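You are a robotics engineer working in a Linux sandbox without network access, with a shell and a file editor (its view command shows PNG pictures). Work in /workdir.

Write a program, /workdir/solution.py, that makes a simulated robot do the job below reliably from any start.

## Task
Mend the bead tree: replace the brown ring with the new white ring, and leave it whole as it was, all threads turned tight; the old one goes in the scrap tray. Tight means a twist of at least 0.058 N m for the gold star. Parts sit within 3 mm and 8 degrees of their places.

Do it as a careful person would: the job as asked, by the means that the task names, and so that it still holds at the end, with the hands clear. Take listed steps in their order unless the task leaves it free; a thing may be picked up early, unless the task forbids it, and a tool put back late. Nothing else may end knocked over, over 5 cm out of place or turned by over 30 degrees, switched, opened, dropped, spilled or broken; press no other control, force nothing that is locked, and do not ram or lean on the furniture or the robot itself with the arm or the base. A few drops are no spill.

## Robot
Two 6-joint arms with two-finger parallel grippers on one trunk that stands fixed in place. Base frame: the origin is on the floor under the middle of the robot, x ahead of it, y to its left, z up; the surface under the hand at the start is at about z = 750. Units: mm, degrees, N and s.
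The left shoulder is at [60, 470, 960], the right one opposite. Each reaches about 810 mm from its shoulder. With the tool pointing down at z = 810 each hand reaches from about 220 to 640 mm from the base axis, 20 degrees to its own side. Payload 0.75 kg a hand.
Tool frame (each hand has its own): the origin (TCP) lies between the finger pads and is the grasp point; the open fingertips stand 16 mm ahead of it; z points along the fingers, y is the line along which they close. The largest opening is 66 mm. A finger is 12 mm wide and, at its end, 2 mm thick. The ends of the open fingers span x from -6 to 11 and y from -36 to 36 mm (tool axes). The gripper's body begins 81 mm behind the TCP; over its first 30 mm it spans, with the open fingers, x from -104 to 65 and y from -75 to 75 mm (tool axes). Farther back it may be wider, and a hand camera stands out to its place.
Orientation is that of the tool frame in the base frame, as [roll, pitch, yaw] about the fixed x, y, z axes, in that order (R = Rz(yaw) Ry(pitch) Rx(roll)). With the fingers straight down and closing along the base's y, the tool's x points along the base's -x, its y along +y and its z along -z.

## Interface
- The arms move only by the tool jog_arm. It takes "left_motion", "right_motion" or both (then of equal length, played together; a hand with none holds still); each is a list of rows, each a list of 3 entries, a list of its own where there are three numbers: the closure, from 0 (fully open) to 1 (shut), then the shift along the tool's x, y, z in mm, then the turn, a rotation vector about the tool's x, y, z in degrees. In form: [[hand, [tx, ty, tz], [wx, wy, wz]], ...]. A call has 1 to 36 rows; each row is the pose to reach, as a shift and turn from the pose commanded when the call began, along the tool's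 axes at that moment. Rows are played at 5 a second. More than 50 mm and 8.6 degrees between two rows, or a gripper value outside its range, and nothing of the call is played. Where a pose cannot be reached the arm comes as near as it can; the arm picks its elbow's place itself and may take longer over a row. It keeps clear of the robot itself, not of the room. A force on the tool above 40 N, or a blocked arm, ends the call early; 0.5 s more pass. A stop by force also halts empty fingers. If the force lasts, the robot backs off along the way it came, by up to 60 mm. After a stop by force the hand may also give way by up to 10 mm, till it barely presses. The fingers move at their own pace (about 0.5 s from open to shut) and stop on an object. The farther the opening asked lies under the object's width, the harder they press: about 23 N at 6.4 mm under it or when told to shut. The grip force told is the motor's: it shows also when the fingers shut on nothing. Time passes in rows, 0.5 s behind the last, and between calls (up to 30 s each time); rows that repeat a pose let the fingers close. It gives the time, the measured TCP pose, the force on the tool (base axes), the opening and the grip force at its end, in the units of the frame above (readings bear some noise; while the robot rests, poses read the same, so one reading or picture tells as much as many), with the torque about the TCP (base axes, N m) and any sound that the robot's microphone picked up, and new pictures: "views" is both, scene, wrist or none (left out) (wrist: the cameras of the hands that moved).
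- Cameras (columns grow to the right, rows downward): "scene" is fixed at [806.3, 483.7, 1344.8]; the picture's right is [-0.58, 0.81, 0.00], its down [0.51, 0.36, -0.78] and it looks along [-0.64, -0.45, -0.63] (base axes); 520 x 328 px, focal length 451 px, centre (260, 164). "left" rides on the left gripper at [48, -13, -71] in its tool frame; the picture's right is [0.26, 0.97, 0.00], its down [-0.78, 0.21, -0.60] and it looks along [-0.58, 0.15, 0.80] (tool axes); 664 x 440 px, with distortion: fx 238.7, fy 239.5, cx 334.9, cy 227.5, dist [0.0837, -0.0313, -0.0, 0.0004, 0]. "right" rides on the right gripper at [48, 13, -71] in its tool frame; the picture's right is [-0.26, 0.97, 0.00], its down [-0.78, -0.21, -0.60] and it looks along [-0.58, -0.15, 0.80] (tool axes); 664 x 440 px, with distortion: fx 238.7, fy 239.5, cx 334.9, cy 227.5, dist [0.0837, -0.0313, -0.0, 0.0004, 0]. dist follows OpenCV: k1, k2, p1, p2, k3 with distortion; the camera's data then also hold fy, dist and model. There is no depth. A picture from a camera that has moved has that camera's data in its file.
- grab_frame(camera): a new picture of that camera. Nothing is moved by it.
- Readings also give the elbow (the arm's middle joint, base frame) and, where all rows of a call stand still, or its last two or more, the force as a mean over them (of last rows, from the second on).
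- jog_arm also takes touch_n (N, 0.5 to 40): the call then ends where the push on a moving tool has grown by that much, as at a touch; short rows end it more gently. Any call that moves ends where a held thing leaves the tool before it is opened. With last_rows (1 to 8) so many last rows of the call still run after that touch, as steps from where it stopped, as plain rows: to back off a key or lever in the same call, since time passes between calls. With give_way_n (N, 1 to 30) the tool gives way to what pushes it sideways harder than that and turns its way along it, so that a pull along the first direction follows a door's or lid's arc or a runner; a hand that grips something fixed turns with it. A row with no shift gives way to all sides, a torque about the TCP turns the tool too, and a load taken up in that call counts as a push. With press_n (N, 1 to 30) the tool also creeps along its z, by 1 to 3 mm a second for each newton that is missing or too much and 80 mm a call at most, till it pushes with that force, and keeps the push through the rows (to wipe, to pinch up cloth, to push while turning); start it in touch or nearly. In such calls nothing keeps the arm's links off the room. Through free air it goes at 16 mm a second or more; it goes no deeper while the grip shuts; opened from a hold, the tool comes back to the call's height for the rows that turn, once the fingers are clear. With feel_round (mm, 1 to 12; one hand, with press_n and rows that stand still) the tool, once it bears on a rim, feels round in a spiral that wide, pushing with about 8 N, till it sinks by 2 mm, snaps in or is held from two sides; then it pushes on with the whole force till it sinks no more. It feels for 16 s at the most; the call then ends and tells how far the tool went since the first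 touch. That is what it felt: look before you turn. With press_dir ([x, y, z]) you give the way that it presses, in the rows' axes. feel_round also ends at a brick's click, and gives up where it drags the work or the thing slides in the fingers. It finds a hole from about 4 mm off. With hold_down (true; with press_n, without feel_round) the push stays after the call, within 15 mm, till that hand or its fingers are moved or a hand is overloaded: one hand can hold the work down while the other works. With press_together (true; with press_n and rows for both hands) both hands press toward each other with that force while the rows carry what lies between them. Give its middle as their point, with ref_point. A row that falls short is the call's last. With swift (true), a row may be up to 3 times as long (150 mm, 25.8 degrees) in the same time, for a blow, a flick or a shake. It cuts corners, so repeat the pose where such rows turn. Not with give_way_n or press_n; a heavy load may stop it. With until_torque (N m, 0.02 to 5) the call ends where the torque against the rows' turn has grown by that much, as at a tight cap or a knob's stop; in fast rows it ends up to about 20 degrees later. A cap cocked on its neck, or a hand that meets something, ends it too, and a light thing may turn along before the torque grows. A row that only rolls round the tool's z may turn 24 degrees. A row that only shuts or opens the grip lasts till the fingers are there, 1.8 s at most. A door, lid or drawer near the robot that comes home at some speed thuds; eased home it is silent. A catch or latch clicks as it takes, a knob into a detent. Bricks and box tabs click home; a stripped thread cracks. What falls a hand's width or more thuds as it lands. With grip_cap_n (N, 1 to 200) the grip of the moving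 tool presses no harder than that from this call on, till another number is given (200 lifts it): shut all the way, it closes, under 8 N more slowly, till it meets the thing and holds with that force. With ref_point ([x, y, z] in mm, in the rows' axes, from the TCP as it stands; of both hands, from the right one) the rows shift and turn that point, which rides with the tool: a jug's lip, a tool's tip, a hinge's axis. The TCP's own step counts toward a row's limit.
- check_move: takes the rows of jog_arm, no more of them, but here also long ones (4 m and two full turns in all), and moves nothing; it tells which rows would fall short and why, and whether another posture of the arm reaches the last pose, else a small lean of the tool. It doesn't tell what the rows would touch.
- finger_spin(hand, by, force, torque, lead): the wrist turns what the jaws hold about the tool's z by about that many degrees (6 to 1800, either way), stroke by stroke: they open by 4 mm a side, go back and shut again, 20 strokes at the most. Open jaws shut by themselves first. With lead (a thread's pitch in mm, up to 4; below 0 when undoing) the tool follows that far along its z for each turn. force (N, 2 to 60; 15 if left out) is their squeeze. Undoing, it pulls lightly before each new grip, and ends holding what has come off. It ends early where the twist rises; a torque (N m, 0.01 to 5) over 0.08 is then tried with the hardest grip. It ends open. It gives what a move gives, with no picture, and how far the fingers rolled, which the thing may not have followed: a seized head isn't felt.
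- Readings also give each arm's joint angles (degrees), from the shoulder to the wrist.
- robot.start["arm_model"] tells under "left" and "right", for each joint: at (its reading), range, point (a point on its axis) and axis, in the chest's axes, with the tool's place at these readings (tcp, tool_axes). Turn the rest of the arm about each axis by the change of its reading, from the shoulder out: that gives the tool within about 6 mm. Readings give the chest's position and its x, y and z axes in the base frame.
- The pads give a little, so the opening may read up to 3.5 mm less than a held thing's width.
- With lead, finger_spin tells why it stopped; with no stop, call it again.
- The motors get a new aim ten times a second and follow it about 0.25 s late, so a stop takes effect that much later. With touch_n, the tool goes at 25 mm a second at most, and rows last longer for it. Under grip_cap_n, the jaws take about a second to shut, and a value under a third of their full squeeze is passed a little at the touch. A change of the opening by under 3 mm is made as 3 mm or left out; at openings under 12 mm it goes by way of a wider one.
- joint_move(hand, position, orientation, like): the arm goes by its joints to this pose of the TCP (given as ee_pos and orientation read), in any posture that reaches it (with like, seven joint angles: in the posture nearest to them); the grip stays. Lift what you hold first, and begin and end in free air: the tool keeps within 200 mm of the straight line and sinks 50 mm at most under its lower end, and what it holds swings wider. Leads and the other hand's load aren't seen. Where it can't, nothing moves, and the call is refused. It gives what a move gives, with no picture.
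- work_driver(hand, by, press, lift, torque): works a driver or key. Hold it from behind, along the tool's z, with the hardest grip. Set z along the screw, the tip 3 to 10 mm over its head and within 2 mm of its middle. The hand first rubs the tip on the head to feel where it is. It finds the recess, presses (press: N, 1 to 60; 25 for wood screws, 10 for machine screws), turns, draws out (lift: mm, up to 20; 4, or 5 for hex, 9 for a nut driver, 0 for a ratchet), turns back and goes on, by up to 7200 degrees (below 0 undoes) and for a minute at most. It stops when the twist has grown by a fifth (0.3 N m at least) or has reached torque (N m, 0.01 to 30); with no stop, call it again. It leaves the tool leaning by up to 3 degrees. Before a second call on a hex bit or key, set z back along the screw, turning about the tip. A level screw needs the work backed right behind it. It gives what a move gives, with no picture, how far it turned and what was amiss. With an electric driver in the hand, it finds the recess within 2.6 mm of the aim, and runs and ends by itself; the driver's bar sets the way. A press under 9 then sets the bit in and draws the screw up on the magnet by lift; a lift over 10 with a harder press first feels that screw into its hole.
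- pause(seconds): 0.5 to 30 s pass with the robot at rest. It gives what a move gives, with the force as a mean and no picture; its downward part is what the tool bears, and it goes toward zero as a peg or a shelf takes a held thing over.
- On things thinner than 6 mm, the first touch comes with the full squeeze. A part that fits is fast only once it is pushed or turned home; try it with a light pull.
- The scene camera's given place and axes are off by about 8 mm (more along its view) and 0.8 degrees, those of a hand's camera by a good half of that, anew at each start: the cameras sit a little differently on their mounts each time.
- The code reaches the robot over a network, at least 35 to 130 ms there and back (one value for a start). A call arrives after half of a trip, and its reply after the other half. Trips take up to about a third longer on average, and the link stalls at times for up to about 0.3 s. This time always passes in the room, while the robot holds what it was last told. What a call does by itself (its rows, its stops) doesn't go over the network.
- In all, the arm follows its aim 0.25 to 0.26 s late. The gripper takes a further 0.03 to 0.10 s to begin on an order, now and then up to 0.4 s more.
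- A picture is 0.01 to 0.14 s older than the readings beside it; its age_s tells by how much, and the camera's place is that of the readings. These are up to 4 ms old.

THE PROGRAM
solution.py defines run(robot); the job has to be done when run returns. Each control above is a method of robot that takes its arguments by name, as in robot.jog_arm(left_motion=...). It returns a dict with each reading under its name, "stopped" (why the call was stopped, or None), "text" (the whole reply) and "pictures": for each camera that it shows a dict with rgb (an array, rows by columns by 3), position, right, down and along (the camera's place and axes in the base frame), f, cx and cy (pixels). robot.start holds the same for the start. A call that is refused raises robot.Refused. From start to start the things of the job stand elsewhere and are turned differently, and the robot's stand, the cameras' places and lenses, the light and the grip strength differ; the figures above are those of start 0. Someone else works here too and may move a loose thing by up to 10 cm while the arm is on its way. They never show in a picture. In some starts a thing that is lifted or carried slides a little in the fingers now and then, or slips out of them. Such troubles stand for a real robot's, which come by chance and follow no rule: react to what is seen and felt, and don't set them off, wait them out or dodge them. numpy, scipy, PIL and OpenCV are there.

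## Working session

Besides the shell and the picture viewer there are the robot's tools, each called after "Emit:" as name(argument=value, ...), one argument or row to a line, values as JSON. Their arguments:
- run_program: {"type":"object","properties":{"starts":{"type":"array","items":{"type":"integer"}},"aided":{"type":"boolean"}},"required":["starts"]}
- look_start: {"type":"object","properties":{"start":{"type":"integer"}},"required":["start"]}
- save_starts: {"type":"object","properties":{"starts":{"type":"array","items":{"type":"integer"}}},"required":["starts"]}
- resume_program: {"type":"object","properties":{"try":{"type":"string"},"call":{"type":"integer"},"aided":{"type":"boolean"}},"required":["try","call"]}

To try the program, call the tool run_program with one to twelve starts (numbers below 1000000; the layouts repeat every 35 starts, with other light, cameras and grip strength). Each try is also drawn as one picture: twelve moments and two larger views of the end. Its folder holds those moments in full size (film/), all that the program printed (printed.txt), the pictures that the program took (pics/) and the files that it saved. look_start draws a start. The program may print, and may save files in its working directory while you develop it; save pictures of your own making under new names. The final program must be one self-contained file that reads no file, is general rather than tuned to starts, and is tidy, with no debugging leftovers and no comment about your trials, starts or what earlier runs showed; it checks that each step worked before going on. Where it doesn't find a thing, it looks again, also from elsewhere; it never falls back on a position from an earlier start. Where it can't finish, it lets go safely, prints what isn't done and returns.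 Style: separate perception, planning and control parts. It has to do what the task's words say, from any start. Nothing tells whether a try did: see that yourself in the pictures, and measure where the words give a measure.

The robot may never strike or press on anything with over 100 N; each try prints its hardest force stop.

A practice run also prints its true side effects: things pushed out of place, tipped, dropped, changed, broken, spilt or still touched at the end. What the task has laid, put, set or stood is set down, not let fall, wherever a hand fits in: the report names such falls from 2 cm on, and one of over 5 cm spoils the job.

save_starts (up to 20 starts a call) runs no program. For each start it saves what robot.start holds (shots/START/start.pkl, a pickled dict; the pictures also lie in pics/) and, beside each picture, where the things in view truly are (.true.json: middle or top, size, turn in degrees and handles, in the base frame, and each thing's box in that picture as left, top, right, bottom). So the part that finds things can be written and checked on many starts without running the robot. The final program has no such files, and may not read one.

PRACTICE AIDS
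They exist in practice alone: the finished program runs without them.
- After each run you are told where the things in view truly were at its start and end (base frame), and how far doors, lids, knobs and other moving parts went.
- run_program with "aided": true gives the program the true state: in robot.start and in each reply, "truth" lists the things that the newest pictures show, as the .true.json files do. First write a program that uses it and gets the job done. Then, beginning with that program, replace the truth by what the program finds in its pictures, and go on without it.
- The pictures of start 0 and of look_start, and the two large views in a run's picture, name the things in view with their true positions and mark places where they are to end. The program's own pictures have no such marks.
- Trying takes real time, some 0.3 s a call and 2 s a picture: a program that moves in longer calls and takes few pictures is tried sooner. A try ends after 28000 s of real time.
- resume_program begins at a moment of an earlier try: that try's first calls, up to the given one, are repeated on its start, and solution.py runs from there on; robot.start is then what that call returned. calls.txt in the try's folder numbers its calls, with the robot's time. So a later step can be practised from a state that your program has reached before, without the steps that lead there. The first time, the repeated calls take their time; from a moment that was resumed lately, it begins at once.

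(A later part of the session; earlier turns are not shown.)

```bash
cd /workdir; sed -n 296,308p src/c_percep.py; cat src/d_control.py src/e_plan.py
```

```text
def nominal_mount(side):
    """The hand camera's pose in the tool frame, by design."""
    s = 1 if side == "left" else -1
    axes = np.array([[0.2555 * s, 0.9668, 0], [-0.7763, 0.2052 * s, -0.5962], [-0.5764, 0.1523 * s, 0.8029]])
    return pose(Rotation.from_matrix(axes.T).as_matrix(), (48.0, -13.0 * s, -71.0))


def finger_bodies(tool, opening):
    return [(shape, tool @ shift(y=side * opening / 2)) for side, shape in FINGERS.items()]


def find_mount(pictures, side):
    """The camera's true pose in the tool frame from (picture, opening)s that show the fingertips.
# ---------------------------------------------------------------------------
# Control
# ---------------------------------------------------------------------------

DOWN = np.diag([-1.0, 1.0, -1.0])
FULL_OPENING = 66.0
FINGERTIPS = np.array([0.0, 0.0, TIP_Z])
JOINTS = [0, 1, 3, 4, 5, 6]


class Trouble(Exception):
    """The job cannot be finished."""


class Mishap(Exception):
    """A step went wrong and may be tried again."""


class Arm:
    """Kinematics of one arm, from the model that the robot gives."""

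    def __init__(self, start, side):
        model, chest = start["arm_model"][side], np.array(start["chest position"], float)
        self.home = np.array(model["at"], float)[JOINTS]
        self.limits = np.array(model["range"], float)[JOINTS]
        self.axes = unit(np.array(model["axis"])[JOINTS])
        self.points = np.array(model["point"])[JOINTS] + chest
        self.tool = pose(Rotation.from_matrix(np.array(model["tool_axes"]).T).as_matrix(),
                         np.array(model["tcp"]) + chest)
        self.shoulder, elbow, wrist = self.points[1], self.points[2], self.points[4]
        self.span = np.linalg.norm(elbow - self.shoulder) + np.linalg.norm(wrist - elbow)
        self.wrist_in_tool = apply(inverse(self.tool), wrist)

    def forward(self, angles):
        """Tool pose and its change (mm, degrees) for each degree of each joint."""
        frame, axes, points = np.eye(4), [], []
        rotations = turn(self.axes * (angles - self.home)[:, None])
        for axis, point, rot in zip(self.axes, self.points, rotations):
            axes.append(frame[:3, :3] @ axis)
            points.append(apply(frame, point))
            frame = frame @ pose(rot, point - rot @ point)
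        tool = frame @ self.tool
        levers = np.radians(np.cross(axes, tool[:3, 3] - np.array(points)))
        return tool, np.vstack([levers.T, np.array(axes).T])

    def solve(self, target, angles):
        angles = np.array(angles, float)
        for _ in range(40):
            tool, jacobian = self.forward(angles)
            error = pose_error(tool, target)
            if abs(error).max() < 0.005:
                break
            step = np.linalg.solve(jacobian.T @ jacobian + 1e-3 * np.eye(6), jacobian.T @ error)
            angles += step * min(1.0, 15 / abs(step).max())
            angles[2] = max(angles[2], 13.0)
        return angles

    def spare_reach(self, target):
        """How much farther (mm) the arm could stretch at this tool pose."""
        return self.span - np.linalg.norm(apply(target, self.wrist_in_tool) - self.shoulder)


def pose_error(now, target):
    return np.r_[target[:3, 3] - now[:3, 3], turn_of(target[:3, :3] @ now[:3, :3].T)]


class Hand:
    """One arm with its gripper and camera.

    Poses are the tool's as read, turned by the lean that the camera has shown it to have.
    Friction holds each joint until its command leads by DEAD_BAND; moves allow for that.
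    """

    DEAD_BAND = np.array([0.27, 0.54, 0.36, 0.08, 0.08, 0.22])
    STIFFNESS = np.array([4.1, 3.5])        # of shoulder and elbow, N m for each degree of lead
    IDLE_TORQUE = np.array([0.5, 0.1])      # what these two read without any lead
    ROLL_LIMIT = 170.0
    SPARE_REACH = 25.0      # a straighter arm reads its own friction as a great force
    EASY_REACH = 50.0       # with this much to spare the arm is steady enough for fine work

    def __init__(self, robot, side):
        self.robot, self.side = robot, side
        self.arm = Arm(robot.start, side)
        self.mount = nominal_mount(side)
        self.lean = np.eye(3)               # with the arm stretched along the base's x
        self.closure = 0.0
        self.take_in(robot.start)
        self.aim = self.angles.copy()       # the joint angles that are commanded

    def take_in(self, reply):
        """Keep a reply's readings; the joint angles are sharpened by the finer pose reading."""
        self.reply = reply
        self.reading = pose(Rotation.from_euler("xyz", reply[f"{self.side}_orientation"],
                                                degrees=True).as_matrix(), reply[f"{self.side}_ee_pos"])
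        self.opening = float(reply[f"{self.side}_width"])
        angles = np.array(reply[f"{self.side}_joint angles"], float)[JOINTS]
        tool, jacobian = self.arm.forward(angles)
        weight = np.array([1, 1, 1, 3, 3, 3.0])
        jacobian = jacobian * weight[:, None]
        self.angles = angles + np.linalg.solve(jacobian.T @ jacobian + 9 * np.eye(6),
                                               jacobian.T @ (pose_error(tool, self.reading) * weight))

    def swing(self, frame):
        """How the arm is turned about its shoulder when the tool is there; the lean turns with it."""
        x, y, _ = frame[:3, 3] - self.arm.shoulder
        return turn([0, 0, np.degrees(np.arctan2(y, x))])

    def leant(self, frame, lean):
        swing = self.swing(frame)
        return pose(swing @ lean @ swing.T @ frame[:3, :3], frame[:3, 3])

    def add_lean(self, rot):
        swing = self.swing(self.reading)
        self.lean = swing.T @ rot @ swing @ self.lean

    @property
    def pose(self):
        return self.leant(self.reading, self.lean)

    @property
    def roll_angle(self):
        return self.angles[5]

    def as_read(self, target):
        return self.leant(target, self.lean.T)

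    def picture(self):
        self.stay(views="wrist")
        return self.reply["pictures"][self.side]

    def look(self):
        picture = self.picture()
        return View(picture, self.pose @ self.mount, finger_bodies(self.pose, self.opening))

    def spare_reach(self, target):
        return self.arm.spare_reach(self.as_read(target))

    def within_reach(self, target, point=FINGERTIPS, hinge=None):
        """A pose leant about a point of the tool (and a given axis) until the arm reaches it."""
        pivot = apply(target, point)
        axis = unit(np.cross(UP, self.arm.shoulder - pivot))
        if hinge is not None and abs(hinge @ axis) > 0.4:
            axis = hinge * np.sign(hinge @ axis)
        for angle in np.arange(0, 45, 0.25):
            leant = shift(*pivot) @ pose(turn(angle * axis)) @ shift(*-pivot) @ target
            if self.spare_reach(leant) >= self.SPARE_REACH:
                return leant
        raise Trouble("a place is out of reach")

    def felt_lead(self):
        """How far the commands of shoulder and elbow lead, as the force reading shows it."""
        levers = np.degrees(self.jacobian(self.arm.wrist_in_tool)[:3, 1:3]) / 1000
        return (self.IDLE_TORQUE - np.array(self.reply[f"{self.side}_ft_force"]) @ levers) / self.STIFFNESS

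    def play(self, rows, **options):
        """Send rows and let the arm come to rest; a stop that wasn't asked for is a mishap."""
        self.take_in(self.robot.jog_arm(**{f"{self.side}_motion": rows + rows[-1:] * 2}, **options))
        stopped = self.reply["stopped"]
        if stopped:
            self.aim = self.angles + np.r_[0, self.felt_lead(), 0, 0, 0]
            if "until_torque" not in options or "torque" not in stopped:
                raise Mishap(stopped)
        return bool(stopped)

    def stay(self, **options):
        self.play([[self.closure, [0, 0, 0], [0, 0, 0]]], **options)

    def command(self, aims):
        """Take the joint commands through these aims, one a row."""
        origin = inverse(self.arm.forward(self.aim)[0])
        steps = [origin @ self.arm.forward(aim)[0] for aim in aims]
        self.play([[self.closure, step[:3, 3].tolist(), turn_of(step).tolist()] for step in steps])
        self.aim = np.clip(aims[-1], self.angles - 5, self.angles + 5)

    def follow(self, path):
        """Go through joint angles, each joint led by its dead band in the way that it goes."""
        band = self.DEAD_BAND * (0.8 if len(path) > 2 else 1.0)     # a joint under way sticks less
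        lead, leads = np.zeros(6), []
        for step in np.diff(path, axis=0):
            going = (abs(step) > 1e-3) & (abs(path - path[0]).max(axis=0) > 0.025)
            lead = np.where(going, np.sign(step) * band, lead)
            leads.append(lead)
        aims = list(path[1:] + leads)
        self.command([path[0] + leads[0]] + aims if len(aims) > 1 else aims)
        known = (lead != 0) | [0, 1, 1, 0, 0, 0]
        lead[1:3] = self.felt_lead()
        self.aim += (0.7 if len(path) > 2 else 0.3) * known * (self.angles + lead - self.aim)

    def line(self, target, pace):
        """Joint angles along the straight way to a pose, rolling the way that the wrist can."""
        start, goal = self.arm.forward(self.angles)[0], self.as_read(target)
        way = goal[:3, 3] - self.reading[:3, 3]
        swing = turn_of(aligning(self.reading[:3, 2], goal[:3, 2]))
        shortest = turn_of(self.reading[:3, :3].T @ turn(-swing) @ goal[:3, :3])[2]
        for twist in (shortest, shortest - np.copysign(360, shortest)):
            count = int(max(np.linalg.norm(way) / pace, np.linalg.norm([*swing, twist]) / 6.5)) + 1
            path = [self.angles]
            for share in np.arange(1, count + 1) / count:
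                rot = turn(share * swing) @ start[:3, :3] @ turn([0, 0, share * twist])
                path.append(self.arm.solve(pose(rot, start[:3, 3] + share * way), path[-1]))
            if abs(path[-1][5]) < self.ROLL_LIMIT + 4:
        raise Mishap("the wrist cannot turn that far")

    def move(self, target, pace=25.0):
        """Go straight to a pose, pace mm a row."""
        target = self.within_reach(target)
        path = self.line(target, pace)
        while len(path) > 33:
            self.follow(path[:31])
            path = self.line(target, pace)
        self.follow(path)

    def rest(self):
        """Bring the commands back to where the joints are, so that nothing creeps or pushes."""
        self.command([self.angles])

    def jacobian(self, point):
        jacobian = self.arm.forward(self.angles)[1]
        jacobian[:3] += np.radians(np.cross(jacobian[3:].T, self.reading[:3, :3] @ point)).T
        return jacobian

    def settle(self, target, across=0.7, along=1.2, tilt=1.0):
        """Nudge the fingertips to within these mm, and the tool's axes to within tilt, of a pose."""
        target = self.within_reach(target)
        for _ in range(16):
            error = np.r_[apply(target, FINGERTIPS) - apply(self.pose, FINGERTIPS), pose_error(self.pose, target)[3:]]
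            if np.linalg.norm(error[:2]) < across and abs(error[2]) < along and abs(error[3:]).max() < tilt:
                return
            if np.linalg.norm(error[:3]) > 6 or np.linalg.norm(error[3:]) > 3:
                self.move(target, 8.0)
            else:
                self.follow(np.array([self.angles, self.angles + 0.8 * self.nudge(error)]))

    def nudge(self, error):
        """The joint steps that best undo an error of the fingertips with few joints moving."""
        weight = np.array([1, 1, 0.7, 0.6, 0.6, 0.3])
        jacobian, error = self.jacobian(FINGERTIPS) * weight[:, None], error * weight
        unsteady = 0.07 ** 2 * (jacobian ** 2).sum(axis=0)
        best = (error @ error, np.zeros(6))
        for choice in range(1, 64):
            used = np.flatnonzero([choice >> k & 1 for k in range(6)])
            part = jacobian[:, used]
            step = np.zeros(6)
            step[used] = np.linalg.solve(part.T @ part + 0.05 * np.eye(len(used)), part.T @ error)
            cost = ((jacobian @ step - error) ** 2).sum() + 0.5 * unsteady[used].sum()
            best = min(best, (cost, step), key=lambda option: option[0])
        return best[1]

    def borne(self):
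        """Whether something under the hand pushes back with a few newtons."""
        return self.felt_lead()[0] > self.DEAD_BAND[1] + 0.45

    def laden(self):
        """Whether the rising hand carries a few newtons."""
        return self.felt_lead()[0] < -self.DEAD_BAND[1] - 0.3

    def lower(self, point, goal, step=1.3):
        """Take a point of the tool the last way down to a goal, by the shoulder, while the wrist steers.

        Returns whether it got there; if not, something bears it.
        """
        for _ in range(40):
            error = goal - apply(self.pose, point)
            if error[2] > -0.3 or self.borne():
                return error[2] > -0.3
            jacobian, (shoulder, elbow) = self.jacobian(point), self.felt_lead()
            stride = np.clip(-error[2], 0.7, step) / -jacobian[2, 1]
            steer = np.linalg.solve(jacobian[:2, 3:5], 0.45 * np.clip(error[:2], -2, 2) - stride * jacobian[:2, 1])
            slack = max(0.8 * self.DEAD_BAND[1] - shoulder, 0)
            self.command([self.aim + [0, stride + 0.7 * slack, 0.5 * (0.1 - elbow), *steer, 0]])
        raise Mishap("the hand does not sink")

    def land(self, depth):
        """Go down until something bears the hand, at most this far; tells whether it did."""
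        return not self.lower(FINGERTIPS, apply(self.pose, FINGERTIPS) - depth * UP, 2.0)

    def pull_up(self, height):
        """Raise the command step by step until the hand has risen this far, whatever hangs on it."""
        goal = self.pose[2, 3] + height
        self.move(shift(z=height - 3) @ self.pose, 3.0)
        for _ in range(12):
            if self.pose[2, 3] >= goal:
                return
            self.command([self.aim + np.linalg.solve(self.jacobian(FINGERTIPS), [0, 0, 2.5, 0, 0, 0])])
        raise Mishap("the hand does not rise")

    def bear_down(self, force):
        """Press straight down on what the fingers hold, each joint led by its share of the load."""
        levers = -np.degrees(self.arm.forward(self.angles)[1][2, 1:3]) / 1000
        lead = np.r_[0, force * levers / self.STIFFNESS + [1.3 * self.DEAD_BAND[1], 0], 0, 0, 0]
        self.command([self.angles + share * lead for share in (0.35, 0.7, 1.0)])

    def jaws(self, opening):
        self.closure = float(np.clip(1 - opening / FULL_OPENING, 0, 1))
        self.stay()

    def roll(self, degrees, pace=22.0, **options):
        """Turn the last joint alone, clockwise as seen from the wrist; tells whether a twist ended it."""
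        count = int(abs(degrees) / pace) + 1
        stopped = self.play([[self.closure, [0, 0, 0], [0, 0, degrees * (k + 1) / count]] for k in range(count)],
                            **options)
        if not stopped:
            self.aim[5] -= degrees
        return stopped

    def roll_to(self, angle):
        if abs(angle - self.roll_angle) > 3:
            self.roll(self.roll_angle - angle)

    def roll_for(self, yaw):
        """The angle of the last joint that gives this yaw here."""
        return wrap(self.roll_angle + yaw - heading_of(self.pose))
# ---------------------------------------------------------------------------
# Planning
# ---------------------------------------------------------------------------

TABLE_HEIGHT = 750.0
TRAVEL_HEIGHT = 145.0       # of the TCP over the table: clear of the whole tree
OVERVIEW_HEIGHT = 250.0
RING_GRIP = np.array([2.5, 0.0, TIP_Z - 2.5])       # where a held ring's middle lies in the tool
STAR_GRIP = np.array([0.0, 0.0, TIP_Z + 17.5])      # where the held star's foot lies


def down(at, yaw=0.0, point=(0, 0, 0)):
    """The tool pointing straight down, with this point of it at a place."""
    return pose(turn([0, 0, yaw]) @ DOWN, at) @ shift(*-np.asarray(point, float))


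def underside(shape):
    return np.array([0.0, 0.0, 0.0 if shape is STAR else -RING_HEIGHT / 2])


def opening_for(shape):
    return 40.0 if shape is STAR else min(shape.width + 14, FULL_OPENING)


def between_pads(shape, held):
    """A part's pose in the tool once the jaws have centred it; the star's plate lies flat on them."""
    x, _, z = held[:3, 3]
    if shape is not STAR:
        return pose(held[:3, :3], (x, 0, z))
    return pose(aligning(-UP, held[:3, 2] * [1, 0, 1]) @ DOWN, (x, 0, z))


def placing(held, point, at, yaw=0.0):
    """The tool pose that holds a part (pose held in the tool) level, with a point of it at a place."""
    rot = turn([0, 0, yaw]) @ DOWN
    rot = aligning(rot @ held[:3, 2], UP) @ rot
    return pose(rot, at - rot @ apply(held, point))


def resting_pose(hand, shape, held, spot, yaw):
    """The tool's pose with a held part at a spot, and how far the part's rim then hangs lower."""
    tool = hand.within_reach(placing(held, underside(shape), spot, yaw), apply(held, underside(shape)))
    return tool, shape.width / 2 * np.linalg.norm((tool @ held)[:2, 2])


def askew(shape, held):
    """Whether a part sits too badly in the fingers to go onto the rod; the star is turned about the tool's axis."""
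    tilt = angle_between(held[:3, 2], -UP)
    return tilt > 4 or abs(held[0, 3]) > 1.8 if shape is STAR else tilt > 10


def pulled_in(hand, target):
    """A pose brought toward the shoulder until the arm reaches it without leaning."""
    inward = shift(*5 * unit((hand.arm.shoulder - target[:3, 3]) * [1, 1, 0]))
    for _ in range(120):
        if hand.spare_reach(target) >= hand.SPARE_REACH:
            break
        target = inward @ target
    return target


def overview_pose(hand, place, table):
    """A pose from which the hand's camera sees the table round a place."""
    return pulled_in(hand, down([max(place[0] - 10, 250.0), place[1], table + OVERVIEW_HEIGHT]))


def parking_spot(hand, clearance, tree, table):
    """The bare place nearest to the tree that has room for the fingers and is easy to reach."""
    places = Overhead.GRID[::2, ::2].reshape(-1, 2)
    away = np.linalg.norm(places - tree.at[:2], axis=1)
    stretch = np.linalg.norm(places - hand.arm.shoulder[:2], axis=1)
    room = clearance.at(places)
    usable = (away > 110) & (stretch > 260) & (stretch < hand.arm.span - hand.EASY_REACH) & (room > 42)
    if not usable.any():
        return None
    cost = away + 8 * np.maximum(60 - room, 0)
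    return np.r_[places[usable][cost[usable].argmin()], table]


def sliding_way(clearance, tree, cost):
    """The cheapest level shift of the tree that keeps its plinth off other things."""
    plinth = apply(tree.frame, PLINTH_TOP)
    needed = min(clearance.at(plinth).min(), 8.0)
    steps = np.arange(-70.0, 71.0, 5.0)
    ways = [np.array([x, y, 0.0]) for x in steps for y in steps if np.hypot(x, y) <= 70]
    free = [way for way in ways
            if clearance.at(plinth + np.linspace(0, 1, 8)[:, None, None] * way).min() >= needed]
    return min(free, key=cost)


def fits_wrist(hand, at, yaw):
    """Whether the last joint can take this yaw over a place, with some play left."""
    toward = np.asarray(at)[:2] - hand.arm.shoulder[:2]
    return abs(wrap(yaw - np.degrees(np.arctan2(toward[1], toward[0])))) < hand.ROLL_LIMIT - 15


def clear_of_tree(tool, tree):
    """How far the camera and the gripper's body stay from the tree's axis, or above its top."""
    body = [[x, y, -81] for x in (-104, -60, -20, 20, 65) for y in (-75, -35, 0, 35, 75)]
    camera = [[x, y, -55] for x in (30, 50, 70) for y in (-35, 0, 35)]
    points = apply(tool, body + camera) - tree.at
    top = STAR_SEAT + 33 if tree.top is STAR else ROD_TOP
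    return float(np.maximum(np.linalg.norm(points[:, :2], axis=1) - 20, 3 * (points[:, 2] - top)).min())


def ring_grip_yaw(hand, clearance, tree, ring, at):
    """The yaw at which open fingers best fit round a ring on the table."""
    def cost(yaw):
        upright = down(at, yaw, RING_GRIP)
        tool = hand.within_reach(upright, RING_GRIP)
        tips = [[TIP_X, side * (ring.width / 2 + out), TIP_Z] for side in (1, -1) for out in (12, 22)]
        crowding = max(18 - clearance.at(apply(tool, tips)).min(), 0) + max(25 - clear_of_tree(tool, tree), 0)
        return 10 * crowding + 400 * abs(tool[2, 1]) + 0.2 * abs(yaw)

    return min((yaw for yaw in range(-180, 180, 10) if fits_wrist(hand, at, yaw)), key=cost)


def flat_grip_yaw(hand, at, heading, tree):
    """Of the two yaws that close the fingers along the same line, the one that suits better."""
    def cost(yaw):
        return 10 * max(25 - clear_of_tree(hand.within_reach(down(at, yaw, FINGERTIPS)), tree), 0) + 0.2 * abs(yaw)

    return min((yaw for yaw in (wrap(heading), wrap(heading + 180)) if fits_wrist(hand, at, yaw)), key=cost)
```

```bash
cd /workdir; sed -n 1,300p src/f_job.py
```

```text
# ---------------------------------------------------------------------------
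# The job
# ---------------------------------------------------------------------------

class Workplace:
    """What is known of the things on the table, and how the working hand finds out more."""

    def __init__(self, robot):
        self.robot = robot
        self.hands = [Hand(robot, side) for side in ("left", "right")]
        self.hand = self.hands[0]
        self.table = TABLE_HEIGHT
        self.tree = Tree()
        self.tray = None
        self.places = {}        # where the undersides of loose parts were last seen
        self.load = None        # (shape, pose in the tool) of what the fingers hold
        self.astray = None      # a part that has left the fingers and may or may not be on the rod

    # --- getting about -----------------------------------------------------

    def rise(self, height=None):
        lift = (height or self.table + TRAVEL_HEIGHT) - self.hand.pose[2, 3]
        if lift > 4:
            self.hand.move(shift(z=lift) @ self.hand.pose, 12.0)

    def travel(self, target):
        """Go up, across and down to a pose; a short way needs no more height than its ends have."""
        now, height = self.hand.pose, self.table + TRAVEL_HEIGHT
        near = np.linalg.norm(now[:2, 3] - target[:2, 3]) < 50
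        if near:
            height = min(height, max(now[2, 3], target[2, 3]))
        self.rise(height)
        if height > target[2, 3] + 8:
            self.hand.move(shift(z=height - target[2, 3]) @ target)
        self.hand.move(target, 12.0 if near or height > target[2, 3] + 8 else 25.0)

    def withdraw(self, hand):
        hand.move(down([320.0, 0.8 * hand.arm.shoulder[1], self.table + 290]))

    def scene_view(self):
        return View(self.robot.grab_frame(camera="scene")["pictures"]["scene"])

    def overview(self, place):
        self.travel(overview_pose(self.hand, place, self.table))
        return self.hand.look()

    def overviews(self, near, spot):
        """Views round a place, then round the places that spot finds from the scene camera, then all over."""
        for offset in ((0, 0), (-70, 0), (70, 0)):
            yield self.overview(near[:2] + offset)
        self.withdraw(self.hand)
        for place in spot(self.scene_view()):
            yield self.overview(place)
        for offset in ((0, 150), (0, -150), (-110, 150), (-110, -150), (110, 150), (110, -150), (-50, 320), (-50, -320)):
            yield self.overview(self.tree.at[:2] + offset)

    # --- finding things ----------------------------------------------------

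    def prepare(self):
        """Choose the hand that reaches the tree best, and get to know its camera."""
        for hand in self.hands:
            self.withdraw(hand)
        views = [self.scene_view()] + [View(hand.picture()) for hand in self.hands]
        views += [View(picture) for picture in self.robot.start["pictures"].values()]
        sightings = [found for view in views for found in spot_trees(view, self.tree.model, self.table)]
        self.tree.frame = max(sightings, key=lambda found: found[0])[1] if sightings else shift(400, 0, self.table)
        self.hand = max(self.hands, key=lambda hand: hand.spare_reach(down(self.tree.at)))
        self.calibrate()
        self.find_tree()
        rings = spot_rings(views[0], WHITE_RING, self.table)
        self.places[WHITE_RING] = np.r_[rings[0][1] if rings else self.tree.at[:2], self.table]
        self.tray = spot_tray(views[0], self.table)

    def calibrate(self):
        hand = self.hand
        for offset in ((-120, 140), (-120, -140), (-60, 220), (-160, 0)):
            self.travel(pulled_in(hand, down(self.tree.at + [*offset, 170])))
            pictures = []
            for opening in (FULL_OPENING, 33.0):
                hand.jaws(opening)
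                pictures.append((hand.picture(), hand.opening))
            hand.mount, quality = find_mount(pictures, hand.side)
            hand.jaws(FULL_OPENING)
            if quality > 0.75:
                return
        raise Trouble("the fingertips are not clear in the hand's camera")

    def find_tree(self):
        """Search for the tree and measure it."""
        tree = self.tree

        def spot(view):
            return [frame[:2, 3] for _, frame in spot_trees(view, tree.model, self.table)]

        for view in self.overviews(tree.at, spot):
            for place in spot(view)[:2]:
                tree.frame = shift(*place, self.table - TABLE_LEVEL) @ pose(tree.frame[:3, :3])
                self.travel(down([*place, self.table + TRAVEL_HEIGHT + 20]))
                if self.survey_tree(self.hand.look(), 40.0, 8.0) and self.survey_tree(self.tree_view()):
                    return
        raise Trouble("the tree is not to be found")

    def tree_view(self, starred=False):
        """A view from where the tree's rod or star shows well."""
        offset = [5, 0, 110] if self.load else [-15, 0, 103] if starred or self.tree.top is STAR else [-32, 0, 75]
        self.travel(down(self.tree.at + offset))
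        return self.hand.look()

    def survey_tree(self, view, reach=14.0, tilt=1.5):
        """Measure the tree, if it shows; as it stands upright, this also tells how the hand leans."""
        hand, tree = self.hand, self.tree
        fit = tree.survey(view, self.measure_load(view), reach, tilt)
        if fit.match < 0.5:
            return False
        in_tool = inverse(hand.pose) @ fit.frame
        hand.add_lean(aligning(fit.axis, UP))
        fit.frame = hand.pose @ in_tool
        tree.accept(fit)
        self.table = tree.at[2] + TABLE_LEVEL
        return True

    def check_tree(self):
        if not self.survey_tree(self.tree_view()):
            self.find_tree()

    def track_tree(self, reach=0.0, lifted=0.0):
        """Measure the tree and the load in one picture."""
        view = self.hand.look()
        fit = self.tree.track(view, self.measure_load(view, self.tree.bodies), reach, lifted)
        if fit.match < 0.4:
            raise Mishap("the tree is not where it was")
        self.tree.accept(fit)

    def look_for_astray(self):
        """See whether the part that has left the fingers is on the rod, and record it there if so."""
        if self.tree.topped_by(self.tree_view(self.astray is STAR), self.astray):
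            self.tree.add(self.astray)
        self.astray = None

    def measure_load(self, view, others=()):
        """Bring the load's pose in the tool up to date; returns it as a list of bodies."""
        if not self.load:
            return []
        shape, held = self.load
        fit = fit_held(view, shape, self.hand.pose @ held, others)
        if fit.match < 0.35 or not self.holds():
            raise Mishap(f"the {shape.name} is not seen in the fingers")
        self.load = shape, inverse(self.hand.pose) @ fit.frame
        return fit.bodies

    def holds(self):
        return self.hand.opening > self.load[0].width - 4

    def load_on_tree(self):
        """Where the middle of the load's underside is in the tree's frame."""
        shape, held = self.load
        return apply(inverse(self.tree.frame) @ self.hand.pose @ held, underside(shape))

    def room_round_tree(self):
        """Look down on the tree: finds how its plinth is turned, and returns the clearance round it."""
        self.check_tree()
        view = self.overview(self.tree.at)
        self.tree.align_with_plinth(view)
        return Clearance(view, self.table, [(TREE_BULK, self.tree.frame)])

    def free_spot(self):
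        tree, toward = self.tree, np.sign(self.hand.arm.shoulder[1])
        for offset in ((-75, 170), (-75, 290), (20, 170), (-75, -170)):
            view = self.overview(tree.at[:2] + np.multiply(offset, [1, toward]))
            spot = parking_spot(self.hand, Clearance(view, self.table), tree, self.table)
            if spot is not None:
                return spot
        raise Trouble("there is no room on the table")

    def find_tray(self):
        def spot(view):
            tray = spot_tray(view, self.table)
            return [] if tray is None else [tray[:2, 3]]

        for view in self.overviews(self.tree.at if self.tray is None else self.tray[:3, 3], spot):
            self.tray = spot_tray(view, self.table)
            if self.tray is not None:
                return
        raise Trouble("the scrap tray is not to be found")

    def find_loose(self, shape):
        """Search the table for a part; returns its pose and the view that shows it."""
        def spot(view):
            found = spot_stars(view, self.table) if shape is STAR else spot_rings(view, shape, self.table)
            return [place for _, place in found if np.linalg.norm(place - self.tree.at[:2]) > 40]

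        height = self.places[shape][2] - underside(shape)[2]
        for view in self.overviews(self.places[shape], spot):
            fits = [fit_loose(view, shape, [*place, height]) for place in spot(view)]
            fit = max(fits, key=lambda f: f.match, default=None)
            if fit and fit.match > 0.55:
                self.places[shape][:2] = view.on_level(view.project(fit.at), height)[0, :2]
                return shift(*self.places[shape][:2], height) @ spin(heading_of(fit.frame)), view
        raise Trouble(f"the {shape.name} is not to be found")


class Job(Workplace):
    """Takes the tree apart down to the brown ring and builds it up again, with one hand."""

    TRIES = 8
    STROKES = 30
    PRESS = 8.0                     # N on the star while it is turned
    SNUG, TIGHT = 0.08, 0.14        # N m
    SEARCH = [(0, 0), (0, 0), (0, 0), (1.1, 0), (-1.1, 0), (0, 1.1), (0, -1.1), (2, 0), (-2, 0)]

    def __init__(self, robot):
        super().__init__(robot)
        self.drawn = np.zeros(3)    # how far the tree has been slid from its place

    def steps(self):
        """The job as (what it achieves, action)s."""
        upper = (TOP_RING, BLUE_RING, RED_RING)
        return ([("finding the tree", self.prepare), ("drawing the tree into easy reach", self.draw_near)]
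                + [(f"taking off the {part.name}", partial(self.set_aside, part)) for part in (STAR, *upper)]
                + [("putting the brown ring in the scrap tray", self.scrap)]
                + [(f"putting on the {ring.name}", partial(self.put_on, ring)) for ring in (WHITE_RING, *upper[::-1])]
                + [("screwing the gold star on tight", self.crown), ("sliding the tree back", self.slide_back)])

    def attempt(self, action):
        for tried in range(self.TRIES):
            try:
                if tried:
                    self.recover()
                return action()
            except (Mishap, self.robot.Refused) as mishap:
                print(f"Trying again: {mishap}")
        raise Trouble("it went wrong too often")

    def recover(self):
        """Find out whether the load is still held, and get the hand up into free air."""
        hand = self.hand
        hand.rest()
        if self.load and self.load[0] is self.tree.top:
            self.load = None
        elif self.load and not self.holds():
            self.astray, self.load = self.load[0], None
            self.places[self.astray] = np.r_[hand.pose[:2, 3], self.table]
        if not self.load and hand.closure == 1:
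            hand.jaws(hand.opening + 14)
        self.rise()
        if self.astray:
            hand.jaws(FULL_OPENING)
            self.look_for_astray()

    def clear_away(self):
        """Set down whatever is still held, and take the hand out of the way."""
        self.recover()
        if self.load:
            self.set_down(self.free_spot())
            self.rise()
        self.withdraw(self.hand)

    # --- picking up and setting down ---------------------------------------

    def grip(self, shape, frame):
        """Shut the fingers on a part that lies between them, and take it as the load."""
        hand = self.hand
        hand.jaws(0)
        if not shape.width - 3.5 < hand.opening < shape.width + 2.5:
            raise Mishap(f"the fingers missed the {shape.name}")
        self.load = shape, between_pads(shape, inverse(hand.pose) @ frame)

    def release(self):
        shape = self.load[0]
        self.hand.rest()
        if not self.holds():
            raise Mishap(f"the {shape.name} has slipped out")
        self.hand.jaws(shape.width + 8 if shape is BROWN_RING else opening_for(shape))
        self.load = None

    def pick_up(self, shape):
        """Get a part into the fingers, wherever it is."""
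        if self.load:
            return
        if self.tree.top is shape:
            self.unscrew() if shape is STAR else self.lift_off(shape)
        else:
            self.lift_from_table(shape, *self.find_loose(shape))

    def fetch(self, shape):
        """Get a part squarely into the fingers; one that sits askew is set down and taken anew."""
        self.pick_up(shape)
        if askew(*self.load):
            self.set_down(self.free_spot())
            self.pick_up(shape)

    def lift_off(self, ring):
        hand, tree = self.hand, self.tree
        self.check_tree()
        hand.jaws(opening_for(ring))
        hand.move(down(tree.on_rod(ROD_TOP + 12), 0, RING_GRIP), 12.0)
        self.track_tree(8.0)
        hand.move(down(tree.top_frame[:3, 3] + 3 * UP, 0, RING_GRIP), 6.0)
        self.track_tree()
        hand.settle(down(tree.top_frame[:3, 3], 0, RING_GRIP), across=1.0)
```

```bash
cd /workdir; sed -n 300,600p src/f_job.py; cat dev/wrap.py; cat dev/build.py; cat dev/show.sh; cat dev/look.py
```

```text
        hand.settle(down(tree.top_frame[:3, 3], 0, RING_GRIP), across=1.0)
        self.grip(ring, tree.top_frame)
        tree.parts.pop()
        hand.move(shift(z=ROD_TOP + 10 - self.load_on_tree()[2]) @ hand.pose, 4.0)
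        self.track_tree(5.0)

    def lift_from_table(self, shape, frame, view):
        hand, point = self.hand, STAR_GRIP if shape is STAR else RING_GRIP
        at = frame[:3, 3]
        if shape is STAR:
            yaw = flat_grip_yaw(hand, at, heading_of(frame), self.tree)
        else:
            bulk = Shape("ring with a margin", [cylinder(shape.width / 2 + 7, -4.5, 4.5, GREY)])
            yaw = ring_grip_yaw(hand, Clearance(view, self.table, [(bulk, frame)]), self.tree, shape, at)
        hand.jaws(opening_for(shape))
        self.travel(hand.within_reach(down(at, yaw, point), point) @ shift(z=-50))
        for reach, back in ((25.0, 22.0), (6.0, 5.0), (3.0, 0.0)):
            fit = fit_loose(hand.look(), shape, at, reach)
            if fit.match < 0.55:
                raise Mishap(f"the {shape.name} is not where it was")
            at = fit.at
            if shape is STAR:
                yaw += wrap(heading_of(fit.frame) - yaw, 180)
            target = hand.within_reach(down(at, yaw, point), point)
            if back:
                hand.move(target @ shift(z=-back), 6.0)
        hand.settle(shift(z=3) @ target, across=0.8 if shape is STAR else 1.2, along=2.5, tilt=1.2)
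        hand.lower(point, at, 2.0)
        self.grip(shape, fit.frame)
        hand.move(shift(z=15) @ hand.pose, 4.0)
        self.measure_load(hand.look())

    def hover_over(self, spot, yaw):
        """Bring the load over a spot; returns the view from there and the load's bodies."""
        self.travel(shift(z=35) @ resting_pose(self.hand, *self.load, spot, yaw)[0])
        view = self.hand.look()
        return view, self.measure_load(view)

    def lay(self, spot, yaw):
        """Lower the load until the surface at a spot bears it, let go, and see that it stays there."""
        hand, shape = self.hand, self.load[0]
        target, sag = resting_pose(hand, *self.load, spot, yaw)
        hand.move(shift(z=sag + 9) @ target, 6.0)
        if not hand.land(22.0):
            raise Mishap(f"nothing bears the {shape.name}")
        foot = apply(hand.pose @ self.load[1], underside(shape)) - sag * UP
        if foot[2] > spot[2] + 8:
            raise Mishap(f"the {shape.name} finds no level place")
        self.places[shape] = foot
        self.release()
        hand.move(hand.pose @ shift(z=-25), 6.0)
        fit = fit_loose(hand.look(), shape, foot - underside(shape))
        if fit.match < 0.45:
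            raise Mishap(f"the {shape.name} has not stayed where it was put")
        self.places[shape] = fit.at + underside(shape)

    def set_down(self, spot):
        self.hover_over(spot, 0.0)
        self.lay(spot, 0.0)

    def set_aside(self, shape):
        spot = self.free_spot()
        self.pick_up(shape)
        self.set_down(spot)

    def scrap(self):
        hand = self.hand
        if self.tray is None or not self.load:
            self.find_tray()
        if self.tree.top is BROWN_RING:
            self.lift_off(BROWN_RING)
        elif not self.load:
            frame, view = self.find_loose(BROWN_RING)
            if lies_in(self.tray, frame[:3, 3]):
                return
            self.lift_from_table(BROWN_RING, frame, view)
        self.travel(pulled_in(hand, down([self.tray[0, 3] + 25, self.tray[1, 3], self.table + TRAVEL_HEIGHT + 20])))
        self.tray = spot_tray(hand.look(), self.table)
        if self.tray is None:
            raise Mishap("the scrap tray is not where it was")
        yaw = flat_grip_yaw(hand, self.tray[:3, 3], heading_of(self.tray) + 90, self.tree)
        view, load = self.hover_over(self.tray[:3, 3], yaw)
        fit = fit_tray(view, self.tray, load)
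        if fit.match < 0.4:
            raise Mishap("the scrap tray is not under the hand")
        self.tray = fit.frame
        self.lay(fit.at, yaw)
        if not lies_in(self.tray, self.places[BROWN_RING]):
            raise Mishap("the brown ring has missed the tray")

    # --- the rod -----------------------------------------------------------

    def thread_on(self, taken):
        """Lower the load's hole onto the rod, at one place after another until it has taken."""
        hand, tree = self.hand, self.tree
        bottom = underside(self.load[0])

        def hover(height):
            return placing(self.load[1], bottom, tree.on_rod(ROD_TOP + height))

        self.travel(hover(20))
        self.track_tree(15.0)
        for offset in self.SEARCH:
            aside = np.r_[offset, 0]
            hand.move(shift(*aside) @ hover(8), 4.0)
            self.track_tree()
            hand.settle(shift(*aside) @ hover(4), across=0.8, along=2.0)
            self.track_tree()
            hand.lower(apply(self.load[1], bottom), tree.on_rod(ROD_TOP - 5.5) + aside)
            self.track_tree(5.0)
            if askew(*self.load):
                raise Mishap(f"the {self.load[0].name} has shifted in the fingers")
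            if taken():
                return
            hand.move(shift(z=ROD_TOP + 10 - self.load_on_tree()[2]) @ hand.pose, 4.0)
        raise Mishap("the hole does not find the rod")

    def put_on(self, ring):
        hand, tree = self.hand, self.tree
        if tree.top is ring:
            return
        self.check_tree()
        self.fetch(ring)
        self.thread_on(lambda: self.load_on_tree()[2] < ROD_TOP - 3.5)
        seat = RING_HEIGHT * (len(tree.parts) - 0.5)
        while self.load_on_tree()[2] > seat + 9 and not hand.borne():
            height = max(self.load_on_tree()[2] - 15, seat + 5)
            hand.move(placing(self.load[1], underside(ring), tree.on_rod(height)), 3.0)
            self.track_tree()
        hand.land(14.0)
        self.track_tree()
        if self.load_on_tree()[2] > seat + 4:
            raise Mishap(f"the {ring.name} sticks on the rod")
        self.release()
        self.astray = ring
        self.look_for_astray()
        if tree.top is not ring:
            raise Mishap(f"the {ring.name} is not seen on the tree")

    # --- the star ----------------------------------------------------------

    def star_grip(self, yaw=0.0):
        """The tool upright over the rod, with the fingertips at the middle of the star's plate."""
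        return down(self.tree.on_rod(self.tree.star_height), yaw, STAR_GRIP)

    def reach_for_star(self):
        """Bring the open fingers down round the star on the tree."""
        self.check_tree()
        self.hand.jaws(opening_for(STAR))
        self.hand.move(shift(z=12) @ self.star_grip(), 10.0)
        self.track_tree(8.0)
        self.hand.move(self.star_grip(), 5.0)

    def take_star(self, sense=0):
        """Centre on the star and shut the fingers on it, with the wrist wound up for turning this way."""
        hand, tree = self.hand, self.tree

        def wind_up():
            angle = hand.roll_for(heading_of(tree.top_frame))
            options = [a for a in angle + np.arange(-360, 361, 180) if abs(a) < hand.ROLL_LIMIT]
            hand.roll_to(max(options, key=lambda a: sense * a if sense else -abs(a - hand.roll_angle)))

        wind_up()
        self.track_tree(6.0)
        wind_up()
        upright = self.star_grip(heading_of(hand.pose))
        hand.settle(hand.within_reach(upright, hinge=upright[:3, 1]), across=0.8, along=2.0, tilt=0.8)
        self.grip(STAR, tree.top_frame)

    def turn_star(self, degrees, press=PRESS, **options):
        """Turn the star clockwise as far as the wrist allows, pressing so that the plinth stays put.

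        Tells whether a twist ended it.
        """
        hand, before = self.hand, self.hand.roll_angle
        hand.bear_down(press)
        stopped = hand.roll(np.clip(degrees, before - hand.ROLL_LIMIT, before + hand.ROLL_LIMIT), **options)
        self.tree.turn_star(before - hand.roll_angle)
        return stopped

    def star_lifts(self):
        """Pull at the star and see whether it leaves the tree; if the tree comes along, it is set down."""
        hand, tree = self.hand, self.tree
        standing, before = tree.at[2], self.load_on_tree()[2]
        hand.pull_up(7.0)
        risen, laden = self.load_on_tree()[2] - before, hand.laden()
        star = tree.parts.pop()
        try:
            self.track_tree(5.0, risen)
            free = self.load_on_tree()[2] - before > risen / 2
        except Mishap:
            free = not laden
        if not free:
            tree.parts.append(star)
            tree.frame = shift(z=standing - tree.at[2]) @ tree.frame
            hand.land(risen + 6)
        return free

    def unscrew(self):
        self.reach_for_star()
        for _ in range(self.STROKES):
            self.take_star(-1)
            self.turn_star(-360)
            if self.tree.star_height >= STAR_FREE and self.star_lifts():
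                self.hand.move(shift(z=10) @ self.hand.pose, 3.0)
                return
            self.release()
        raise Trouble("the star does not come off")

    def start_thread(self):
        """Turn the star that has been set on the rod; tells whether the thread holds it."""
        hand, tree = self.hand, self.tree
        x, y, height = self.load_on_tree()
        if np.hypot(x, y) > 2.5 or height > ROD_TOP - 0.3:
            return False
        tree.add(STAR, heading_of(inverse(tree.frame) @ hand.pose @ self.load[1]))
        self.turn_star(200, self.PRESS / 2, pace=12.0, until_torque=self.SNUG)
        if not self.star_lifts():
            self.release()
            return True
        hand.move(shift(z=4) @ hand.pose, 3.0)
        hand.roll_to(hand.roll_for(0.0))
        return False

    def crown(self):
        if self.tree.top is STAR:
            self.reach_for_star()
        else:
            self.check_tree()
            self.fetch(STAR)
            self.thread_on(self.start_thread)
        snug = False
        for _ in range(self.STROKES):
            self.take_star(1)
            tight = snug and self.turn_star(90, pace=3.0, until_torque=self.TIGHT)
            snug = not snug and self.turn_star(360, pace=12.0, until_torque=self.SNUG)
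            self.release()
            if tight:
                break
        else:
            raise Trouble("the star does not get tight")
        if self.tree.star_height > STAR_SEAT + 1.2:
            self.unscrew()
            raise Mishap("the star jams before it is down")
        self.check_tree()

    # --- the whole tree ----------------------------------------------------

    def slide_tree(self, cost):
        """Slide the tree by its star, the way that costs least."""
        hand, tree = self.hand, self.tree
        way = sliding_way(self.room_round_tree(), tree, cost)
        if np.linalg.norm(way) < 8:
            return
        before = tree.at
        self.reach_for_star()
        if np.linalg.norm(tree.at - before) > 10:
            raise Mishap("the tree has been moved")
        self.take_star()
        hand.move(shift(*way) @ hand.pose, 3.0)
        tree.frame, self.drawn = shift(*way) @ tree.frame, self.drawn + way
        hand.land(10.0)
        self.release()
        self.check_tree()

    def lacking_reach(self, way, wanted):
        return max(wanted - self.hand.spare_reach(shift(*way) @ self.star_grip()), 0)

    def draw_near(self):
        hand = self.hand
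        if self.lacking_reach(np.zeros(3), hand.EASY_REACH) > 15:
            self.slide_tree(lambda way: self.lacking_reach(way, hand.EASY_REACH) + 0.1 * np.linalg.norm(way))

    def slide_back(self):
        if np.linalg.norm(self.drawn) > 8:
            self.slide_tree(lambda way: np.linalg.norm(self.drawn + way)
                            + 5 * self.lacking_reach(way, self.hand.SPARE_REACH - 5))


def run(robot):
    job = Job(robot)
    steps = job.steps()
    try:
        while steps:
            job.attempt(steps[0][1])
            steps.pop(0)
    except Trouble as trouble:
        print(f"Giving up: {trouble}. Not done: {', '.join(name for name, _ in steps)}.")
    try:
        job.attempt(job.clear_away)
    except Trouble as trouble:
        print(f"The hand could not be cleared away: {trouble}.")

# ---- development wrapper ----
import pickle, functools, traceback, time as _time
np.set_printoptions(precision=2, suppress=True, linewidth=200)
PAD = 2000; MOVES = []; LOG = []; STACK = []; JOB = [None]; CALLS = [0]
NAMES = {'large green ring': 'large green bead ring', 'red ring': 'red bead ring', 'blue ring': 'blue bead ring', 'small green ring': 'small green bead ring'}
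def _tr(rep, *names):
    out = []
    for n in names:
        for t in rep.get('truth') or []:
            if t['name'] == NAMES.get(n, n) and 'centre' in t: out.append('%s %s y%.0f t%.0f' % (n[:7], np.array(t['centre']).astype(int).tolist(), t['yaw'], t['tilt'])); break
    return ' | '.join(out)
def say(*a):
    h = JOB[0].hand; print('%4d %4.0f' % (CALLS[0], h.reply['time_s']), ' ' * len(STACK), *a)
class Spy:
    def __init__(self, robot): self._r = robot; self.start = robot.start; self.Refused = robot.Refused
    def __getattr__(self, n):
        f = getattr(self._r, n)
        def g(**k):
            r = f(**k); CALLS[0] += 1
            if JOB[0] and n != 'grab_frame':
                sd = JOB[0].hand.side; MOVES.append(dict(call=CALLS[0], t=r['time_s'], tag='/'.join(STACK), q=r[sd + '_joint angles'], f=r[sd + '_ft_force'], tq=r[sd + '_wrist_torque'], pos=r[sd + '_ee_pos'], w=r[sd + '_width'], stopped=r.get('stopped'), text=r['text'] if r.get('stopped') or 'sound' in r['text'] or 'hear' in r['text'] else None))
            if r.get('stopped'): say('STOP', r['stopped'][:130], 'q', np.round(r[JOB[0].hand.side + '_joint angles']), 'F', r[JOB[0].hand.side + '_ft_force'])
            odd = [x for x in r if 'reach' in x or 'sound' in x or 'heard' in x]
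            if odd: say('NOTE', [(x[:60], str(r[x])[:80]) for x in odd])
            if r.get('pictures') and JOB[0]:
                j = JOB[0]; h = j.hand; k['camera'] = list(r['pictures'])[0]
                if n != 'grab_frame' and k['camera'] == h.side: h.take_in(r)
                p = dict(r['pictures'][k['camera']]); p['rgb'] = cv2.imencode('.png', p['rgb'])[1]
                LOG.append(dict(tag='/'.join(STACK), call=CALLS[0], cam=k['camera'], pic=p, pose=h.pose, mount=h.mount, opening=h.opening, truth=r.get('truth'), state=state(j)))
            return r
        return g
def state(j):
    h = j.hand
    return dict(side=h.side, mount=h.mount.tolist(), lean=h.lean.tolist(), closure=h.closure, lead=(h.aim - h.angles).tolist(), table=float(j.table), frame=j.tree.frame.tolist(),
                parts=[(s.name, p.tolist()) for s, p in j.tree.parts], places={s.name: np.array(p).tolist() for s, p in j.places.items()},
                astray=j.astray and j.astray.name, load=j.load and (j.load[0].name, j.load[1].tolist()), extra={k: (v.tolist() if isinstance(v, np.ndarray) else v) for k, v in vars(j).items() if k in ('tray', 'drawn', 'tight')})
SHAPES = {s.name: s for s in (BASE_RING, BROWN_RING, WHITE_RING, RED_RING, BLUE_RING, TOP_RING, STAR)}
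def restore(j, s):
    j.hand = h = [x for x in j.hands if x.side == s['side']][0]
    h.mount, h.lean, h.closure, h.aim, j.table, j.tree.frame = np.array(s['mount']), np.array(s['lean']), s['closure'], h.angles + s['lead'], s['table'], np.array(s['frame'])
    j.tree.parts = [(SHAPES[n], np.array(p)) for n, p in s['parts']]; j.places = {SHAPES[n]: np.array(p) for n, p in s['places'].items()}
    j.astray = SHAPES.get(s.get('astray'))
    j.load = s['load'] and (SHAPES[s['load'][0]], np.array(s['load'][1]))
    for k, v in s['extra'].items(): setattr(j, k, np.array(v) if isinstance(v, list) else v)
def trace(cls, name, after=None):
    f = getattr(cls, name)
    @functools.wraps(f)
    def g(self, *a, **k):
        label = name + ''.join(':' + x.name for x in a if isinstance(x, Shape))
        if after is None: say(label)
        STACK.append(label)
        try: r = f(self, *a, **k)
        finally: STACK.pop()
        if after: after(self, r, *a)
        return r
    setattr(cls, name, g)
def _rel(j):
    if not j.load: return ''
    s, held = j.load; p = apply(j.hand.pose @ held, underside(s)) - j.tree.on_rod(ROD_TOP)
    return 'rel %s held %s %s' % (p, held[:3, 3], np.degrees(held[:2, 2]))
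for n in ('prepare', 'find_tree', 'set_aside', 'scrap', 'put_on', 'crown', 'lift_from_table', 'lift_off', 'unscrew', 'thread_on', 'set_down', 'recover', 'find_tray', 'find_loose', 'look_for_astray', 'lay', 'slide_tree', 'stand_up'):
    if hasattr(Job, n): trace(Job, n)
trace(Job, 'calibrate', lambda j, r: say('mount', j.hand.side, j.hand.mount[:3, 3]))
trace(Job, 'survey_tree', lambda j, r, *a: say('~survey' if r else 'survey', bool(r), j.tree.at, 'lean', turn_of(j.hand.lean), 'off', np.array([p[:2, 3] for _, p in j.tree.parts]).ravel(), _tr(j.hand.reply, 'black marble plinth')))
trace(Job, 'track_tree', lambda j, r, *a: say('track' if j.load else '~track', j.tree.at, _rel(j)))
trace(Job, 'free_spot', lambda j, r: say('spot', r))
trace(Job, 'grip', lambda j, r, s, f: 'take_star' in STACK or say('grip', j.hand.opening, j.load[1][:3, 3], _tr(j.hand.reply, s.name)))
trace(Job, 'take_star', lambda j, r, *a: None)
_release = Job.release
def _rel2(j):
    s = j.load[0]
    if s is not j.tree.top: say('release', apply(j.hand.pose @ j.load[1], underside(s)), 'table %.1f' % j.table, _tr(j.hand.reply, s.name))
    _release(j)
Job.release = _rel2
trace(Hand, 'lower', lambda h, r, *a: say('lowered', r, 'felt', h.felt_lead()))
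trace(Hand, 'pull_up', lambda h, r, *a: say('pulled, felt', h.felt_lead()))
trace(Job, 'room_round_tree', lambda j, r: say('plinth heading %.0f' % heading_of(j.tree.frame)))
trace(Job, 'turn_star', lambda j, r, d, *a: say('turned %.0f' % d, r, 'z %.1f' % j.tree.parts[-1][1][2, 3], 'hd %.0f' % heading_of(j.tree.frame), 'q6 %.0f' % j.hand.roll_angle, _tr(j.hand.reply, 'gold star', 'black marble plinth')))
trace(Job, 'star_lifts', lambda j, r: say('lifts', r))
def _fits(owner, name):
    f = getattr(owner, name) if owner else globals()[name]
    def g(*a, **k):
        r = f(*a, **k); LOG[-1].setdefault('fits', []).append((name, r.frame, [(s.name, p) for s, p in r.parts], r.edges.points, r.edges.found & (abs(r.edges.offset) < .8)))
        say('  ~', name, r.parts[0][0].name if not owner else '', '%.2f' % r.match, r.at, np.degrees(r.axis[:2]), ' '.join('%.1f' % r.edges.match(i) for i in range(len(r.parts))) if owner else ''); return r
    setattr(owner, name, g) if owner else globals().__setitem__(name, g)
_fits(Tree, 'survey'); _fits(Tree, 'track'); _fits(None, 'fit_loose'); _fits(None, 'fit_held'); _fits(None, 'fit_tray')
_init = Job.__init__
def _job_init(self, robot):
    if RESUME: robot.start.update(RESUME['model'])
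    _init(self, robot); JOB[0] = self
    if RESUME: restore(self, RESUME['state']); CALLS[0] = RESUME['call']
Job.__init__ = _job_init
_steps = Job.steps
Job.steps = lambda self: _steps(self)[RESUME['step']:] if RESUME else _steps(self)
_run = run
def summary():
    r = JOB[0].hand.reply; print('END', _tr(r, 'black marble plinth', 'gold star'))
def run(robot):
    try: (EXPERIMENT or _run)(Spy(robot))
    except Exception: traceback.print_exc(limit=-3)
    finally:
        pickle.dump(dict(log=LOG, moves=MOVES, model={k: robot.start[k] for k in ('arm_model', 'chest position')}), open('log.pkl', 'wb'))
        print(' ' * PAD)
"""build.py [final] | [run call step [experiment.py]]"""
import sys,glob,pickle
src=''.join(open(f).read().rstrip('\n')+'\n\n\n' for f in sorted(glob.glob('/workdir/src/[a-y]_*.py'))).rstrip('\n')+'\n'
a=sys.argv[1:]
if a!=['final']:
    res=None; exp='EXPERIMENT = None\n'
    if len(a)>=3:
        L=pickle.load(open(f'/workdir/runs/{a[0]}/log.pkl','rb')); e=[x for x in L['log'] if x['call']==int(a[1])][0]
        res=dict(model=L['model'],state=e['state'],call=e['call'],step=int(a[2]))
    if len(a) in (1,4): exp=open('/workdir/dev/'+a[-1]).read()
    src+='RESUME = %r\n'%res+open('/workdir/dev/wrap.py').read()+exp
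compile(src,'solution.py','exec'); open('/workdir/solution.py','w').write(src)
#!/bin/bash
# show.sh run [from [to]] : compact printout
awk -v a=${2:-0} -v b=${3:-99999} '{ if ($1 ~ /^[0-9]+$/) c=$1; if (c>=a && c<=b) print }' /workdir/runs/$1/printed.txt | grep -v "${HIDE:-~}" | sed -E 's/ off \[[^]]*\]//; s/ +/ /g; s/\[ /[/g; s/([0-9]\.[0-9])[0-9]/\1/g; s/gold st/star/; s/black m/plinth/' | grep -v '^ *$' | cut -c1-${W:-170}
"""look.py run size k call call ... : draws the logged fits"""
import sys; sys.path.insert(0,'/workdir/dev')
exec(open('/workdir/dev/lib.py').read())
def entry_view(e):
    p=dict(e['pic']); p['rgb']=cv2.imdecode(p['rgb'],1)
    return View(p) if e['cam']=='scene' else View(p,e['pose']@e['mount'],finger_bodies(e['pose'],e['opening']))
def load(run): return {e['call']:e for e in pickle.load(open(f'/workdir/runs/{run}/log.pkl','rb'))['log']}
if __name__=='__main__' and sys.argv[0].endswith('look.py'):
    L=load(sys.argv[1]); size,k=int(sys.argv[2]),int(sys.argv[3]); ims=[]
    for c in sys.argv[4:]:
        e=L[int(c)]; v=entry_view(e); print(c,e['pose'][:3,3],e['pic'].get('age_s'))
        F=e.get('fits',[]); cen=np.round(v.project(F[-1][3]).mean(0)) if F and len(F[-1][3]) else np.array([330,260.])
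        im=crop(np.clip(v.rgb,0,255).astype(np.uint8),cen[0],cen[1],size,size,k,.75)
        for f in F[-1:]:
            for u,ok in zip(v.project(f[3]),f[4]):
                q=np.round((u-cen+size//2+.5)*k-.5).astype(int); cv2.rectangle(im,(int(q[0]),int(q[1])),(int(q[0])+1,int(q[1])+1),(255,255,255) if ok else (255,0,255),-1)
        ims.append(im)
    montage(ims,min(len(ims),max(1,1300//(size*k))),labels=sys.argv[4:])
```

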